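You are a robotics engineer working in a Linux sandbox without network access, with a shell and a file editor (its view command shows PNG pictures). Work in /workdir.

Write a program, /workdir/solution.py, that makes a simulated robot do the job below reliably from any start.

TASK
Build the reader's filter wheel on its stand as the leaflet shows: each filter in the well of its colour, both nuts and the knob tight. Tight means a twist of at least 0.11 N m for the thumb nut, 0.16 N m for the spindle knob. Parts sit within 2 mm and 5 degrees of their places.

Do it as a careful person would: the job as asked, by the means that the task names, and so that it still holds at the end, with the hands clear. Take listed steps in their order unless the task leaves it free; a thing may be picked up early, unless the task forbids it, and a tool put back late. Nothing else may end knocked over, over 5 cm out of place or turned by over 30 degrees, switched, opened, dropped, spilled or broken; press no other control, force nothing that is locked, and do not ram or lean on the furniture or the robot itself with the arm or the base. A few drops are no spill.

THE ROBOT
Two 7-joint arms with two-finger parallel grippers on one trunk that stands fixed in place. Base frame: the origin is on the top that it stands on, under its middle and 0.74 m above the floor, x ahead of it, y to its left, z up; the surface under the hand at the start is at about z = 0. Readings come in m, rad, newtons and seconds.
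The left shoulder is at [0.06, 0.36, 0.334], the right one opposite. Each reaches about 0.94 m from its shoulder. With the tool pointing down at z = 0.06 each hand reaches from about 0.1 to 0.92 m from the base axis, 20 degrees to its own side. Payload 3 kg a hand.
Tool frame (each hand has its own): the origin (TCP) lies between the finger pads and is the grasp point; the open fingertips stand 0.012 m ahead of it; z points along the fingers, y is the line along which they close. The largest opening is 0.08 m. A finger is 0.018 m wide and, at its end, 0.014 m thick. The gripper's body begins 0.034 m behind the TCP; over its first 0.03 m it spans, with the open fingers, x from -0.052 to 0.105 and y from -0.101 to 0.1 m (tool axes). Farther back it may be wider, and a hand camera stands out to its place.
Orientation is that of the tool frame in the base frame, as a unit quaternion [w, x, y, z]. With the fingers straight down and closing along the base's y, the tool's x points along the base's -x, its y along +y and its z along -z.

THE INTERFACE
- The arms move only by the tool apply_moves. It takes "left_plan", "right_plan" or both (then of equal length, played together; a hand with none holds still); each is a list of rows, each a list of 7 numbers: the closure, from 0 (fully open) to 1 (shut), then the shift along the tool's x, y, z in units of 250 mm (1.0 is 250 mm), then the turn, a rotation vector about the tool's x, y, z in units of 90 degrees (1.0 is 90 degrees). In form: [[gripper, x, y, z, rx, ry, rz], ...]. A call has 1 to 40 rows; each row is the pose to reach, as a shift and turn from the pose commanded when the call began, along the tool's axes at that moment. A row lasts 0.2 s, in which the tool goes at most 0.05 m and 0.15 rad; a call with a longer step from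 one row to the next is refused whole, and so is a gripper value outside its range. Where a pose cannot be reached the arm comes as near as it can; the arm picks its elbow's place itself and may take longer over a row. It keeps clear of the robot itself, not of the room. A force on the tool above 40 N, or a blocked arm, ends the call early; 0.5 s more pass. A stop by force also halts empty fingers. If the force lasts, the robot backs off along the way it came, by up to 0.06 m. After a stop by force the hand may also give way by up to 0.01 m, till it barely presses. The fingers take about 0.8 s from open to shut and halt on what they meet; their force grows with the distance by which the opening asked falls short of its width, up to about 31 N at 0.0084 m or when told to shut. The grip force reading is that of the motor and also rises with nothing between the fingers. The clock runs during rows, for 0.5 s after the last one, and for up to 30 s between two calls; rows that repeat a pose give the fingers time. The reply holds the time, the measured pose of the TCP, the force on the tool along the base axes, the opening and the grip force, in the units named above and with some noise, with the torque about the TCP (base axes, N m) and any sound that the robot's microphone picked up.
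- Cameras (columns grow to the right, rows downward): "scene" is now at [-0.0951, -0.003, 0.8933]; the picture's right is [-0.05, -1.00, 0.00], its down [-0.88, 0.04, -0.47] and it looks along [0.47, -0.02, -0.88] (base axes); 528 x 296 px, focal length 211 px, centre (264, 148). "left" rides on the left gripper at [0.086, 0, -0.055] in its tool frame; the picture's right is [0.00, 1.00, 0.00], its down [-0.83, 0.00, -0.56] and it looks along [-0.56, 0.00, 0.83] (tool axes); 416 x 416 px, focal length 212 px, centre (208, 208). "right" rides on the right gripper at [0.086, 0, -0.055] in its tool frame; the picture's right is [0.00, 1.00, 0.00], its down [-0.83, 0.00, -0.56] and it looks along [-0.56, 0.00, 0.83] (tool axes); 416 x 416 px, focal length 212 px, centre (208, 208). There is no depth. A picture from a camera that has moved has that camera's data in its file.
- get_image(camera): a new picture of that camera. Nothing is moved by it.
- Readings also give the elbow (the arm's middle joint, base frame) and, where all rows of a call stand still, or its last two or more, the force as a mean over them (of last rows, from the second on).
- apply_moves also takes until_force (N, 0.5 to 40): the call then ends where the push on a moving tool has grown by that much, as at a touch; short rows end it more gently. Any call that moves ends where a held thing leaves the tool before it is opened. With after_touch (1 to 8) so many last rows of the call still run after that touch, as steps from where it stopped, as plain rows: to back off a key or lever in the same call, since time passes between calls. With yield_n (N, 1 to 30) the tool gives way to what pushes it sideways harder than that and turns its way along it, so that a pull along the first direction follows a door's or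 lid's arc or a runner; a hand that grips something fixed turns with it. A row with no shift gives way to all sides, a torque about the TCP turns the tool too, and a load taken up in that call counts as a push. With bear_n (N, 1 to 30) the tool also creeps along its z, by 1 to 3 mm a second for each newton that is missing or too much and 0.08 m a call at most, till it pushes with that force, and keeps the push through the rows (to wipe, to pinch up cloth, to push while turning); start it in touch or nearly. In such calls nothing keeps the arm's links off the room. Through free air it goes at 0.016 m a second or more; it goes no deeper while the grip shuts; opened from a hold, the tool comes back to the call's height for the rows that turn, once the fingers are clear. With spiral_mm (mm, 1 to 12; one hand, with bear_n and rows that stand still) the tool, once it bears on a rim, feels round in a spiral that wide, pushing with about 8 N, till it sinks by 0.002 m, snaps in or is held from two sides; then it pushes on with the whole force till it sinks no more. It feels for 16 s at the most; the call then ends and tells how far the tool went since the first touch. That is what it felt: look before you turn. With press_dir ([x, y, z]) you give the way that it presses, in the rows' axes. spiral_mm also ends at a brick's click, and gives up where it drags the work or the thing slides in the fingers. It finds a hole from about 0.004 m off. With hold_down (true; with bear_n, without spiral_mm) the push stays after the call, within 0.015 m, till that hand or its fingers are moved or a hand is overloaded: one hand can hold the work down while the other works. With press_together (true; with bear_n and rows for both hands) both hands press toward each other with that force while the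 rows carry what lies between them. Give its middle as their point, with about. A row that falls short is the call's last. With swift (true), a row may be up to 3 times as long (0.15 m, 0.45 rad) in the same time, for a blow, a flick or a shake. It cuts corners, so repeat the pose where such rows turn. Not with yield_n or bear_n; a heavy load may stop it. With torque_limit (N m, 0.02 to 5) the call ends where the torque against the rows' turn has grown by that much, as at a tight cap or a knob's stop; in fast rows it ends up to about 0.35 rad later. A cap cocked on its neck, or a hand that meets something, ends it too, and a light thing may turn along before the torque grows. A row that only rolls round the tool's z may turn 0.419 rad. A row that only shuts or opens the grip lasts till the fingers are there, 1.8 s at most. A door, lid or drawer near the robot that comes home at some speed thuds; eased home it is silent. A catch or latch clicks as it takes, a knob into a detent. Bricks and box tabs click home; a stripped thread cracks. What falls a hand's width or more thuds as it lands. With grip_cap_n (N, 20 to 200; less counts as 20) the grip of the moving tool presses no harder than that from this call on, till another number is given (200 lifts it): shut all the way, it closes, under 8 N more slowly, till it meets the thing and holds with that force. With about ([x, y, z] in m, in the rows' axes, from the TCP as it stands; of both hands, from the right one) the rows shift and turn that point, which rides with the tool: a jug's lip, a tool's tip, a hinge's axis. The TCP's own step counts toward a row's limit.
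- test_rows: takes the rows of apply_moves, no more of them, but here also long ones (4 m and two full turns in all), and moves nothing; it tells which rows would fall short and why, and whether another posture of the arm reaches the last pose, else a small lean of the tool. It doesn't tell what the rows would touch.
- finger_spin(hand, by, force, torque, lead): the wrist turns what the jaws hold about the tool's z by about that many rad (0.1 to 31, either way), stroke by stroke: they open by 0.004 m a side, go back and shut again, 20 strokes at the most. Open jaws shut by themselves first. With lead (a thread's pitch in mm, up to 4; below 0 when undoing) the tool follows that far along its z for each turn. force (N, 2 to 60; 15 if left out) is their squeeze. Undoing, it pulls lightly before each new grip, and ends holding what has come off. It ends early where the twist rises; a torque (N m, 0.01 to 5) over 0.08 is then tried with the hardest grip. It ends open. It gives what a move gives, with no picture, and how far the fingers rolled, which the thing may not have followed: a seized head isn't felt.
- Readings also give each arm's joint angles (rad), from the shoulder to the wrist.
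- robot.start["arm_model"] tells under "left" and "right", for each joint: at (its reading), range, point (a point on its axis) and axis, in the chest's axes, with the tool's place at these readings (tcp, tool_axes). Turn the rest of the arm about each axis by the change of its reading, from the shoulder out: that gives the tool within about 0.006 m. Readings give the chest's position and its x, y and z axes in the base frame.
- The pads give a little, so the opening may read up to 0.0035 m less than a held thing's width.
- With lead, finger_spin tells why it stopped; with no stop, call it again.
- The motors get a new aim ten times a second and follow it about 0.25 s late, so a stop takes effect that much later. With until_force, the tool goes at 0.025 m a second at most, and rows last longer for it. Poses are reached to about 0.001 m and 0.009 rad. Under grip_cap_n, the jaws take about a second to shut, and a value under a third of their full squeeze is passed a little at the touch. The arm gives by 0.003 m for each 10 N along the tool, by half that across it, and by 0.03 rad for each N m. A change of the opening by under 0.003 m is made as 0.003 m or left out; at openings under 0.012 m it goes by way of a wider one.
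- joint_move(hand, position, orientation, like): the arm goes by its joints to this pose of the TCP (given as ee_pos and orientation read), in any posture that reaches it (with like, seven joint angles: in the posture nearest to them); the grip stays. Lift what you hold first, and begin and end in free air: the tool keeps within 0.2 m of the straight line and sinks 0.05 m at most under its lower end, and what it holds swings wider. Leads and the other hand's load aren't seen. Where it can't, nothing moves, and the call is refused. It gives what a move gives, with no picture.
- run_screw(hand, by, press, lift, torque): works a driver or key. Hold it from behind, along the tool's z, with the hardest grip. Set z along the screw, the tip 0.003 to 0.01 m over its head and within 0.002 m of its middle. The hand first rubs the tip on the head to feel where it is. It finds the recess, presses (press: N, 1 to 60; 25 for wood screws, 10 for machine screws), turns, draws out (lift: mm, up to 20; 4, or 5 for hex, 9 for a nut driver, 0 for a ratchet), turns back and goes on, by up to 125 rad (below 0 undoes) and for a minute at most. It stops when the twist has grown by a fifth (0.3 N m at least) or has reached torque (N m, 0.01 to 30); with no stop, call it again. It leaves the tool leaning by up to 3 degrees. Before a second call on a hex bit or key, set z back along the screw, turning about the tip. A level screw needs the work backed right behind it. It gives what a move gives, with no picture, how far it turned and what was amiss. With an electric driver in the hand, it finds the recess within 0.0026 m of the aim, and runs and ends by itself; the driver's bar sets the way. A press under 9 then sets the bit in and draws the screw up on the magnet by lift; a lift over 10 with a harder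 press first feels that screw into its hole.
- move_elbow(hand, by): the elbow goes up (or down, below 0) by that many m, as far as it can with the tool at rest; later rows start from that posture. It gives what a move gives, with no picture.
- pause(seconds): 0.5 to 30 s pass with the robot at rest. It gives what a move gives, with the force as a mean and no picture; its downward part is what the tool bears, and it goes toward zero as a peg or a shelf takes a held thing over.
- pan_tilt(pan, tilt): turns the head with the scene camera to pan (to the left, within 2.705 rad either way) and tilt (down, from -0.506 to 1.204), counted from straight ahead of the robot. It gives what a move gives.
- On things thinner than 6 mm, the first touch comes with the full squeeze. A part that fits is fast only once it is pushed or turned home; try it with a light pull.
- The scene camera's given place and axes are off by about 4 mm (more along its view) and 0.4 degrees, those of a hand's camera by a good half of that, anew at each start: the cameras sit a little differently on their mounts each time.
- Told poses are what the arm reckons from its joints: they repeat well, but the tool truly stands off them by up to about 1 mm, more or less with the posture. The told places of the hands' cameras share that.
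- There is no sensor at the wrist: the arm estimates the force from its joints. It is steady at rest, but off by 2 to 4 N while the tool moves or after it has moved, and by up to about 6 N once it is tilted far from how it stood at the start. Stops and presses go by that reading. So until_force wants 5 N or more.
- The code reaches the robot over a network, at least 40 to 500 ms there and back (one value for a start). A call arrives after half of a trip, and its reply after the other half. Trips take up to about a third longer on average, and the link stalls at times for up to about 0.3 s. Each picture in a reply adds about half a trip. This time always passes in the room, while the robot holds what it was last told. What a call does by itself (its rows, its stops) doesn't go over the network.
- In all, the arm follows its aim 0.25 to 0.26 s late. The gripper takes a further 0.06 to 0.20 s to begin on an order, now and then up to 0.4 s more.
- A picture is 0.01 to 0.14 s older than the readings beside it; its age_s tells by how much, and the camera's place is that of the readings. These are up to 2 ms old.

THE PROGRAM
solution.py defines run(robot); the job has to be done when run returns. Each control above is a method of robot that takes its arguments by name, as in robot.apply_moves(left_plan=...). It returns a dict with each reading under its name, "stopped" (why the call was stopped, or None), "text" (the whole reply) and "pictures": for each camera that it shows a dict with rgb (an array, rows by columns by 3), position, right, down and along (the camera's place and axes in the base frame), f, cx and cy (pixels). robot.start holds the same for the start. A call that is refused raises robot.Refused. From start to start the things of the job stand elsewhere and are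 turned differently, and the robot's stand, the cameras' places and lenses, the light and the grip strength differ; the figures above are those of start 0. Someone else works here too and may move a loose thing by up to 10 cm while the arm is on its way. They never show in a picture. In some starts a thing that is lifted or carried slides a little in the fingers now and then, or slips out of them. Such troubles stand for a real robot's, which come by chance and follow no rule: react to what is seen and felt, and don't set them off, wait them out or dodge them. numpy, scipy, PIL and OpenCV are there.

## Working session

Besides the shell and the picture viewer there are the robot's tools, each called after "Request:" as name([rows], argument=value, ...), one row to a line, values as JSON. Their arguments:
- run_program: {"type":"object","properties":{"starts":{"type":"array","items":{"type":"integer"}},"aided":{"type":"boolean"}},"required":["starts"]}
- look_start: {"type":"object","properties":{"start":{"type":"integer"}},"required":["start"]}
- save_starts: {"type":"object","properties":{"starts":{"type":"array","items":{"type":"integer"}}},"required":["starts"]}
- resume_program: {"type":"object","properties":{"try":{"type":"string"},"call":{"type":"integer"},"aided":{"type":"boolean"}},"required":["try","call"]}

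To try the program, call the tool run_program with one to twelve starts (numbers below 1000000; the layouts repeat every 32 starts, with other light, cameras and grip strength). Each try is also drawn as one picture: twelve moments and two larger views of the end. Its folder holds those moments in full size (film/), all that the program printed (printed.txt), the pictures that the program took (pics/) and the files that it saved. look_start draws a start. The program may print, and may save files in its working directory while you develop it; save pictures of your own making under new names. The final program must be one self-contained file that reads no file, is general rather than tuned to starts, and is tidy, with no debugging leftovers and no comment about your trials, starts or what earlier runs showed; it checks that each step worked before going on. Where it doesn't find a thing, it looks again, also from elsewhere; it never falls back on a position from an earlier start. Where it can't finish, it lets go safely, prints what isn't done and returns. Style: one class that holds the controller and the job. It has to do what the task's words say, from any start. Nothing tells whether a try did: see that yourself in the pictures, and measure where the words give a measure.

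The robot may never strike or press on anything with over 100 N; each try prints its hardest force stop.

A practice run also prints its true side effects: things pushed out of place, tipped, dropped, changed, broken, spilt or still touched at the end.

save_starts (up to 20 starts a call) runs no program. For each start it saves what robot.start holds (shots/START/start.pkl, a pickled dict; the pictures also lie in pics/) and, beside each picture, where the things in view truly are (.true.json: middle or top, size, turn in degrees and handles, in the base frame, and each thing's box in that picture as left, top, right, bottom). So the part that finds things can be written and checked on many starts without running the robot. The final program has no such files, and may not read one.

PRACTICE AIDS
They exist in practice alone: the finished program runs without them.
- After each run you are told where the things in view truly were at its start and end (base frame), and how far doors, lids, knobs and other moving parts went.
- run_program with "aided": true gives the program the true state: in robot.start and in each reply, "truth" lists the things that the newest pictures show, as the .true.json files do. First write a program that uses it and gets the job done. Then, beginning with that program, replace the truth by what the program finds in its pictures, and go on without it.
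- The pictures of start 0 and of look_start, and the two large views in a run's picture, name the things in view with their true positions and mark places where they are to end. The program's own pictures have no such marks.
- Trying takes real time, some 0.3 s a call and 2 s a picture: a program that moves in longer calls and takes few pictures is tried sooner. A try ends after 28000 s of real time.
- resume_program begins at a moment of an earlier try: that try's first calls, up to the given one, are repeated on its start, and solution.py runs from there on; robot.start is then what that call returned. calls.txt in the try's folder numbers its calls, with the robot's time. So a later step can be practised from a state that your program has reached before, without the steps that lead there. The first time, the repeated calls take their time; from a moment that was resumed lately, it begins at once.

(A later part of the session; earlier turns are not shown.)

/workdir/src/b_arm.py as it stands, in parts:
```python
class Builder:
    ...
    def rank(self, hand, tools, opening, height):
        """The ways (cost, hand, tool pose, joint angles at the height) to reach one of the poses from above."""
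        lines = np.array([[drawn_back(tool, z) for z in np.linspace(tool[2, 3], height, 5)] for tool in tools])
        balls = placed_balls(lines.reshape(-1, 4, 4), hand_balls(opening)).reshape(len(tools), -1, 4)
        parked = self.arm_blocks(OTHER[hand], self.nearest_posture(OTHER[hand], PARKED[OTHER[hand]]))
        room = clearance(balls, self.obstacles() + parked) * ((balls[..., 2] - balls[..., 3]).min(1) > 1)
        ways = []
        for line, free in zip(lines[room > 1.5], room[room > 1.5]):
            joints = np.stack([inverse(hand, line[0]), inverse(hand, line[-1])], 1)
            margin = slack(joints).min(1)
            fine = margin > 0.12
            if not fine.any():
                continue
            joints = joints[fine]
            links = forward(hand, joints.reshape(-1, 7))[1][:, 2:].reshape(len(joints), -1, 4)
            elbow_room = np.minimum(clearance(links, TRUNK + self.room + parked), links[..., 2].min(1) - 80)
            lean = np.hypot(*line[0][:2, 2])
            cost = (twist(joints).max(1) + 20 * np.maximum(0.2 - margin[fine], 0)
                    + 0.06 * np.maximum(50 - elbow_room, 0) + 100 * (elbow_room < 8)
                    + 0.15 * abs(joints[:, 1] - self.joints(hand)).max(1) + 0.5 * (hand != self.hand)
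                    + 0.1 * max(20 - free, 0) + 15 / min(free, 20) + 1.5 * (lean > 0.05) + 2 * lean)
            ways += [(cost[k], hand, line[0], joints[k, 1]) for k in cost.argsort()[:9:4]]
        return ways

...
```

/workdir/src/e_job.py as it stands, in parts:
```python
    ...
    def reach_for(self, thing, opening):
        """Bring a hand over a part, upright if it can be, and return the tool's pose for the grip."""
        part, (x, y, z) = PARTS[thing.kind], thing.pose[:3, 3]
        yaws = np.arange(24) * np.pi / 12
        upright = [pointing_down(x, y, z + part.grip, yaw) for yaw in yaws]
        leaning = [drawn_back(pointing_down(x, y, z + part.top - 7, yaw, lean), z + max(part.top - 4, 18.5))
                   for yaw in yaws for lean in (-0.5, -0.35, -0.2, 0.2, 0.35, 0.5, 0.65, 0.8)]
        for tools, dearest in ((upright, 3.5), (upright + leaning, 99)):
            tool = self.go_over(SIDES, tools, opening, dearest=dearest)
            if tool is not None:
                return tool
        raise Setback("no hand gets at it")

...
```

View /workdir/start0/pics/000_scene.png

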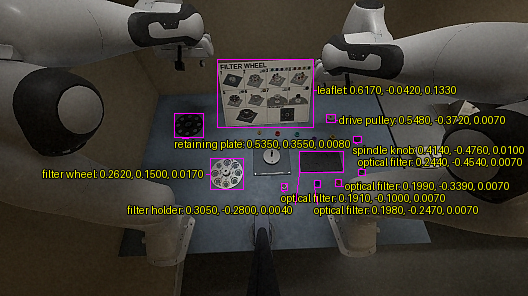

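```bash
cd /workdir && python3 - <<'E'
import re
p='src/e_job.py'; s=open(p).read()
s=s.replace("((upright, 3.5), (upright + leaning, 99))","((upright, 9), (upright + leaning, 99))")
open(p,'w').write(s)
p='src/b_arm.py'; s=open(p).read()
s=s.replace("1.5 * (lean > 0.05) + 2 * lean)","3 * (lean > 0.05) + 5 * lean)")
open(p,'w').write(s)
E
(python3 dev/u2.py 0 1 2 3 4 5 6 7 > /tmp/a.txt 2>&1 & python3 dev/u2.py 8 9 10 11 12 13 14 15 > /tmp/b.txt 2>&1; wait); cat /tmp/a.txt /tmp/b.txt
```

```text
start 0 [330. -55.]
   red filter [ 244. -454.] right yaw -0.52 lean 0.65 cl 32.4 [-0.95  0.06  0.45  2.59 -0.01  1.15  0.04] moves 2 1 down at [ 393.41 -417.62] [-0.87  0.18  0.86  2.5  -0.47  1.17 -0.18] 0.0s
   yellow filter [ 199. -339.] left yaw -2.09 lean 0.35 cl 21.4 [ 0.66  0.71  0.68  1.89 -0.32  0.46 -0.66] moves 2 1 down at [ 220.35 -264.75] [ 0.74  0.56  0.55  2.05 -0.03  0.38 -0.88] 0.0s
    5.4 s 42 moves rrrrllllrrrlllllrrrrrrrlllllllllllllllrrrr
start 1 [330. -55.]
   violet filter [ 349. -429.] right yaw 1.83 lean 0.00 cl 42.0 [ 0.9  -1.37 -1.53  2.92 -1.48  1.38 -1.17] moves 2 1 rel -60 cl 2.5
   yellow filter [ 225. -367.] right yaw -0.00 lean 0.80 cl 8.8 [ 0.13  0.14 -0.14  2.51  0.    1.29 -0.02] moves 1 1 down at [ 499.42 -417.4 ] [-0.22  0.49 -0.02  1.95  0.22  1.49  0.18] 0.0s
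    2.9 s 35 moves rrrrlllllrrrrrrrrrrrrrrrlllllrrrrrr
start 2 [330.  45.]
   red filter [ 320. -333.] left yaw -1.31 lean 0.20 cl 41.0 [ 1.16  0.67  0.05  1.7  -0.01  0.58 -0.1 ] moves 3 1 down at [ 308.7  -300.43] [ 1.15  0.64  0.07  1.75 -0.14  0.56  0.26] 0.0s
   red filter [ 308.7  -300.43] left yaw -1.57 lean 0.20 cl 99.0 [ 1.16  0.59  0.04  1.84  0.11  0.54 -0.47] moves 1 0 NOSEAT
   green filter [ 132. -208.] left yaw -2.88 lean 0.20 cl 17.0 [ 1.11  0.38  0.26  2.16  0.18  0.62 -1.68] moves 1 1 down at [ 222.6 -200. ] [ 1.14  0.43  0.11  2.04  0.21  0.75 -2.06] 0.0s
   thumb nut 2 [ 167. -257.] left yaw -2.09 lean 0.20 cl 41.9 [ 1.09  0.43  0.27  2.12  0.06  0.46 -0.82] moves 2 1 down at [ 211.3  -220.43] [ 1.16  0.4   0.14  2.14  0.2   0.47 -0.98] 0.0s
    5.8 s 39 moves rrrrrrrrrrrlllllllllllllllrrrllllllllll
start 3 [330.  45.]
   thumb nut 2 [ 116. -103.] left yaw 2.88 lean 0.00 cl 35.5 [ 0.03  0.71  1.35  2.43 -1.03  0.84 -1.25] moves 3 2 rel -45 cl 9.8
   drive pulley [ 214. -335.] left yaw 3.14 lean 0.00 cl 37.4 [ 0.58  1.17  1.14  1.44 -1.09  1.24 -1.29] moves 2 2 rel 0 cl 5.4
    3.3 s 40 moves rrrrrrrrllllrrrrrrrrrlllllrrrlllllllllrr
start 4 [330. -55.]
   red filter [ 328. -482.] right yaw -0.52 lean 0.20 cl 54.2 [-0.31 -0.16 -0.14  2.85 -0.01  0.65  0.09] moves 1 1 down at [ 359.57 -471.3 ] [-0.11 -0.16 -0.28  2.84 -0.02  0.65  0.17] 0.1s
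   thumb nut 1 [ 283. -406.] left yaw -1.57 lean 0.35 cl 20.8 [ 0.85  0.82  0.47  1.6  -0.41  0.49 -0.1 ] moves 1 1 down at [ 280.  -379.3] [ 0.87  0.85  0.47  1.53 -0.42  0.52 -0.09] 0.0s
   thumb nut 1 [ 280.  -379.3] right yaw -1.57 lean 0.80 cl 99.0 [ 0.74  0.7  -1.55  2.68  0.98  1.6  -0.11] moves 3 2 rel 15 cl 10.6
   spindle knob [ 188. -408.] right yaw -0.26 lean 0.80 cl 22.6 [ 0.34  0.07 -0.62  2.62  0.01  1.26 -0.05] moves 2 1 down at [ 399.42 -497.4 ] [-0.34  0.31 -0.09  2.23  0.09  1.39  0.04] 0.0s
    6.4 s 43 moves rrrrrrrrrrrrrrrrrrrrrrllllllllrrrrrrlllrrrr
start 5 [230.  95.]
   violet filter [ 102. -131.] left yaw 2.88 lean 0.00 cl 32.7 [ 0.14  0.77  1.31  2.34 -1.05  0.89 -1.22] moves 3 0 NOSEAT
   red filter [  16. -122.] left yaw -0.26 lean 0.80 cl 21.2 [ 1.24  0.49 -0.02  1.97  0.66  1.29  0.56] moves 2 2 down at [ 257.4  -180.58] [0.04 0.71 1.12 2.33 0.84 0.13 1.15] 0.1s
   red filter [ 257.4  -180.58] right yaw -0.00 lean 0.80 cl 99.0 [ 0.82  0.31 -0.45  2.28  0.38  1.38  0.11] moves 2 0 NOSEAT
   orange filter [ 105. -234.] left yaw -2.36 lean 0.35 cl 26.6 [ 0.68  0.43  0.71  2.3   0.08  0.33 -1.12] moves 2 1 down at [ 200.  -239.3] [ 1.14  0.42  0.19  2.23  0.07  0.17 -0.33] 0.0s
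   retaining plate [223. 555.] left yaw -0.00 lean 0.50 cl 23.0 [-1.4  -0.12  0.85  2.75 -0.22  0.91 -0.4 ] moves 1 1 down at [340.91 460.  ] [-1.35 -0.1   1.1   2.7  -0.05  0.97 -0.24] 0.0s
   retaining plate [340.91 460.  ] left yaw -0.00 lean 0.00 cl 99.0 [-1.48 -1.36  1.53  2.91  1.48  1.38 -1.24] moves 1 2 rel 82 cl 4.9
   thumb nut 2 [84. 23.] left yaw -0.00 lean 0.65 cl 2.5 [-0.43  0.29  1.41  2.65  0.35  0.84  0.74] moves 2 1 down at [ 300.   -124.76] [ 1.14  0.63  0.07  1.68 -0.26  1.46 -0.25] 0.0s
   thumb nut 2 [ 300.   -124.76] left yaw -0.00 lean 0.00 cl 99.0 [ 1.11  0.3  -0.    2.26  0.    0.58  1.11] moves 1 0 NOSEAT
    6.4 s 47 moves rrrrrrrrrllllrrrllllrrlllllllllllllllllllllrrrr
start 6 [280.  -5.]
   teal filter [ 357. -343.] right yaw -0.52 lean 0.00 cl 38.4 [ 1.19 -1.37 -1.53  2.91 -1.48  1.38  1.48] moves 1 1 rel 0 cl 2.5
   red filter [ 309. -429.] right yaw -0.26 lean 0.35 cl 58.4 [-0.29 -0.13  0.02  2.79  0.    0.83 -0.01] moves 2 1 down at [ 400.7 -440. ] [-1.73  0.    1.53  2.64 -0.09  0.85 -0.13] 0.0s
   orange filter [ 94. -60.] right yaw 0.26 lean 0.50 cl 17.4 [ 1.95 -0.06 -0.83  2.71  0.44  0.86  0.51] moves 1 1 down at [230.46 192.75] [ 1.08  0.66  0.19  1.62 -0.02  1.36  0.22] 0.0s
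   green filter [ 219. -358.] left yaw -2.09 lean 0.35 cl 11.6 [ 0.67  0.77  0.67  1.78 -0.33  0.52 -0.68] moves 2 1 down at [ 260.35 -344.75] [ 0.79  0.79  0.54  1.65 -0.18  0.57 -0.8 ] 0.0s
   thumb nut 2 [  74. -239.] left yaw -2.36 lean 0.50 cl 24.1 [ 0.46  0.5   0.93  2.38  0.23  0.2  -1.3 ] moves 1 1 down at [ 252.75 -349.54] [ 0.75  0.89  0.59  1.49  0.07  0.81 -1.52] 0.0s
   thumb nut 2 [ 252.75 -349.54] right yaw 1.57 lean 0.00 cl 99.0 [-1.16 -0.24  1.03  2.86 -2.66 -0.45  0.98] moves 3 1 rel -30 cl 9.8
    5.8 s 41 moves rrrrrlllllllrrrrrrrrrrrllllllllllllrrrrrr
start 7 [330.  45.]
   red filter [ 376. -317.] right yaw -0.79 lean 0.00 cl 36.7 [ 1.21 -0.6  -1.34  2.9  -1.04  0.69  1.62] moves 1 1 rel 15 cl 2.5
   yellow filter [  77. -110.] left yaw 2.62 lean 0.00 cl 21.9 [ 0.13  0.72  1.34  2.42 -1.03  0.85 -1.43] moves 2 2 rel -60 cl 2.5
   thumb nut 2 [ 127. -229.] left yaw -2.62 lean 0.20 cl 44.0 [ 0.96  0.42  0.43  2.15  0.04  0.55 -1.3 ] moves 1 1 down at [ 200.  -197.4] [ 1.11  0.34  0.2   2.28 -0.03  0.34 -0.25] 0.0s
    3.2 s 36 moves rrrrrrrrrrrrrrlllllllllllllllllrrrrr
start 8 [330.  45.]
   violet filter [ 587. -223.] right yaw 0.79 lean 0.00 cl 2.9 [ 0.25  0.31  0.    2.24  0.    0.59 -0.53] moves 2 2 rel -60 cl 2.5
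   green filter [ 245. -346.] right yaw 0.79 lean 0.00 cl 43.7 [-1.06 -0.24  0.95  2.89 -2.66 -0.44  1.79] moves 1 1 rel 60 cl 2.5
   thumb nut 2 [ 106. -201.] left yaw -2.88 lean 0.20 cl 21.6 [ 1.37  0.34  0.04  2.2   0.33  0.61 -1.73] moves 1 1 down at [ 222.6 -200. ] [ 1.14  0.43  0.11  2.04  0.21  0.75 -2.06] 0.1s
    5.8 s 35 moves rrrrrrrrrrrrrrrrrrrrrrlllllllllllll
start 9 [330. -55.]
   yellow filter [ 135. -254.] left yaw -2.36 lean 0.20 cl 25.3 [ 0.9   0.47  0.5   2.11 -0.1   0.51 -0.94] moves 1 1 down at [ 211.3  -220.43] [ 0.99  0.42  0.31  2.15  0.06  0.46 -0.88] 0.0s
   green filter [ 235. -511.] right yaw 2.62 lean 0.50 cl 44.2 [-0.26 -0.06 -0.38  2.71 -0.09  0.99 -3.19] moves 2 1 down at [ 352.75 -490.46] [ 0.75  0.05 -1.18  2.61  0.1   1.01 -3.14] 0.1s
    4.7 s 38 moves rrrrrrrrrrrlllllllllrrrrrlllrrrlllllrr
start 11 [330.  45.]
   wheel [356. 250.] left yaw -0.79 lean 0.00 cl 67.0 [-0.71 -0.6   1.33  2.91  1.04  0.69 -1.13] moves 1 1 rel -45 cl 5.0
   blue filter [ 311. -374.] left yaw -1.57 lean 0.35 cl 26.2 [ 1.06  0.7   0.17  1.72  0.06  0.41 -0.45] moves 1 1 down at [ 299.65 -304.75] [ 1.28  0.61 -0.06  1.87 -0.1   0.32  0.28] 0.0s
   orange filter [114. -67.] left yaw 3.14 lean 0.00 cl 17.0 [-0.09  0.65  1.43  2.55 -1.01  0.78 -1.  ] moves 3 2 rel 45 cl 2.5
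    4.2 s 39 moves llllllllllrrrrrrrrrlllllllllllllllrrrrr
start 12 [330.  45.]
   yellow filter [ 134. -233.] left yaw -2.36 lean 0.20 cl 42.3 [ 1.18  0.38  0.22  2.18  0.19  0.48 -1.14] moves 1 1 down at [ 200.  -197.4] [ 1.11  0.34  0.2   2.28 -0.03  0.34 -0.25] 0.0s
   none thumb nut 2
    3.3 s 34 moves rrrrrrrrrrrlllllllllllrrrlllllllrr
start 13 [330. -55.]
   retaining plate [378. 369.] left yaw -2.09 lean 0.00 cl 68.6 [-1.1  -0.6   1.34  2.9   1.04  0.69 -2.82] moves 1 1 rel 9 cl 4.8
   drive pulley [ 239. -505.] right yaw -0.52 lean 0.50 cl 38.1 [-0.05 -0.06 -0.58  2.71 -0.1   0.99 -0.02] moves 2 1 down at [ 352.75 -490.46] [ 0.75  0.05 -1.18  2.61  0.1   1.01  0.  ] 0.0s
    3.2 s 34 moves rrrrrrrrrrrrrrrrllllllllllllrrrrrr
start 14 [330.  45.]
   retaining plate [317. 438.] left yaw 0.26 lean 0.35 cl 84.2 [-0.4  -0.1   0.12  2.76  0.01  0.83 -0.03] moves 2 1 down at [395.25 460.35] [-1.17 -0.    0.85  2.64  0.09  0.85  0.13] 0.0s
   thumb nut 2 [ 215. -335.] left yaw 2.88 lean 0.00 cl 40.1 [ 0.58  1.17  1.14  1.44 -1.09  1.24 -1.55] moves 2 2 rel 0 cl 9.8
   drive pulley [ 80. -50.] left yaw -0.52 lean 0.80 cl 13.0 [ 1.48  0.55 -0.37  1.9   0.58  1.5   0.28] moves 1 1 down at [ 314.8 -120. ] [ 1.18  0.62 -0.35  1.79  0.76  1.47  0.46] 0.0s
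Traceback (most recent call last):
  File "/workdir/dev/u2.py", line 31, in <module>
    th=t2; n=len(s.robot.log); tool=s.reach_for(th,op); q=s.joints(s.hand); lean=np.arccos(-tool[2,2]); n1=len(s.robot.log); cl=99
                                    ~~~~~~~~~~~^^^^^^^
  File "<string>", line 817, in reach_for
Setback: no hand gets at it
```

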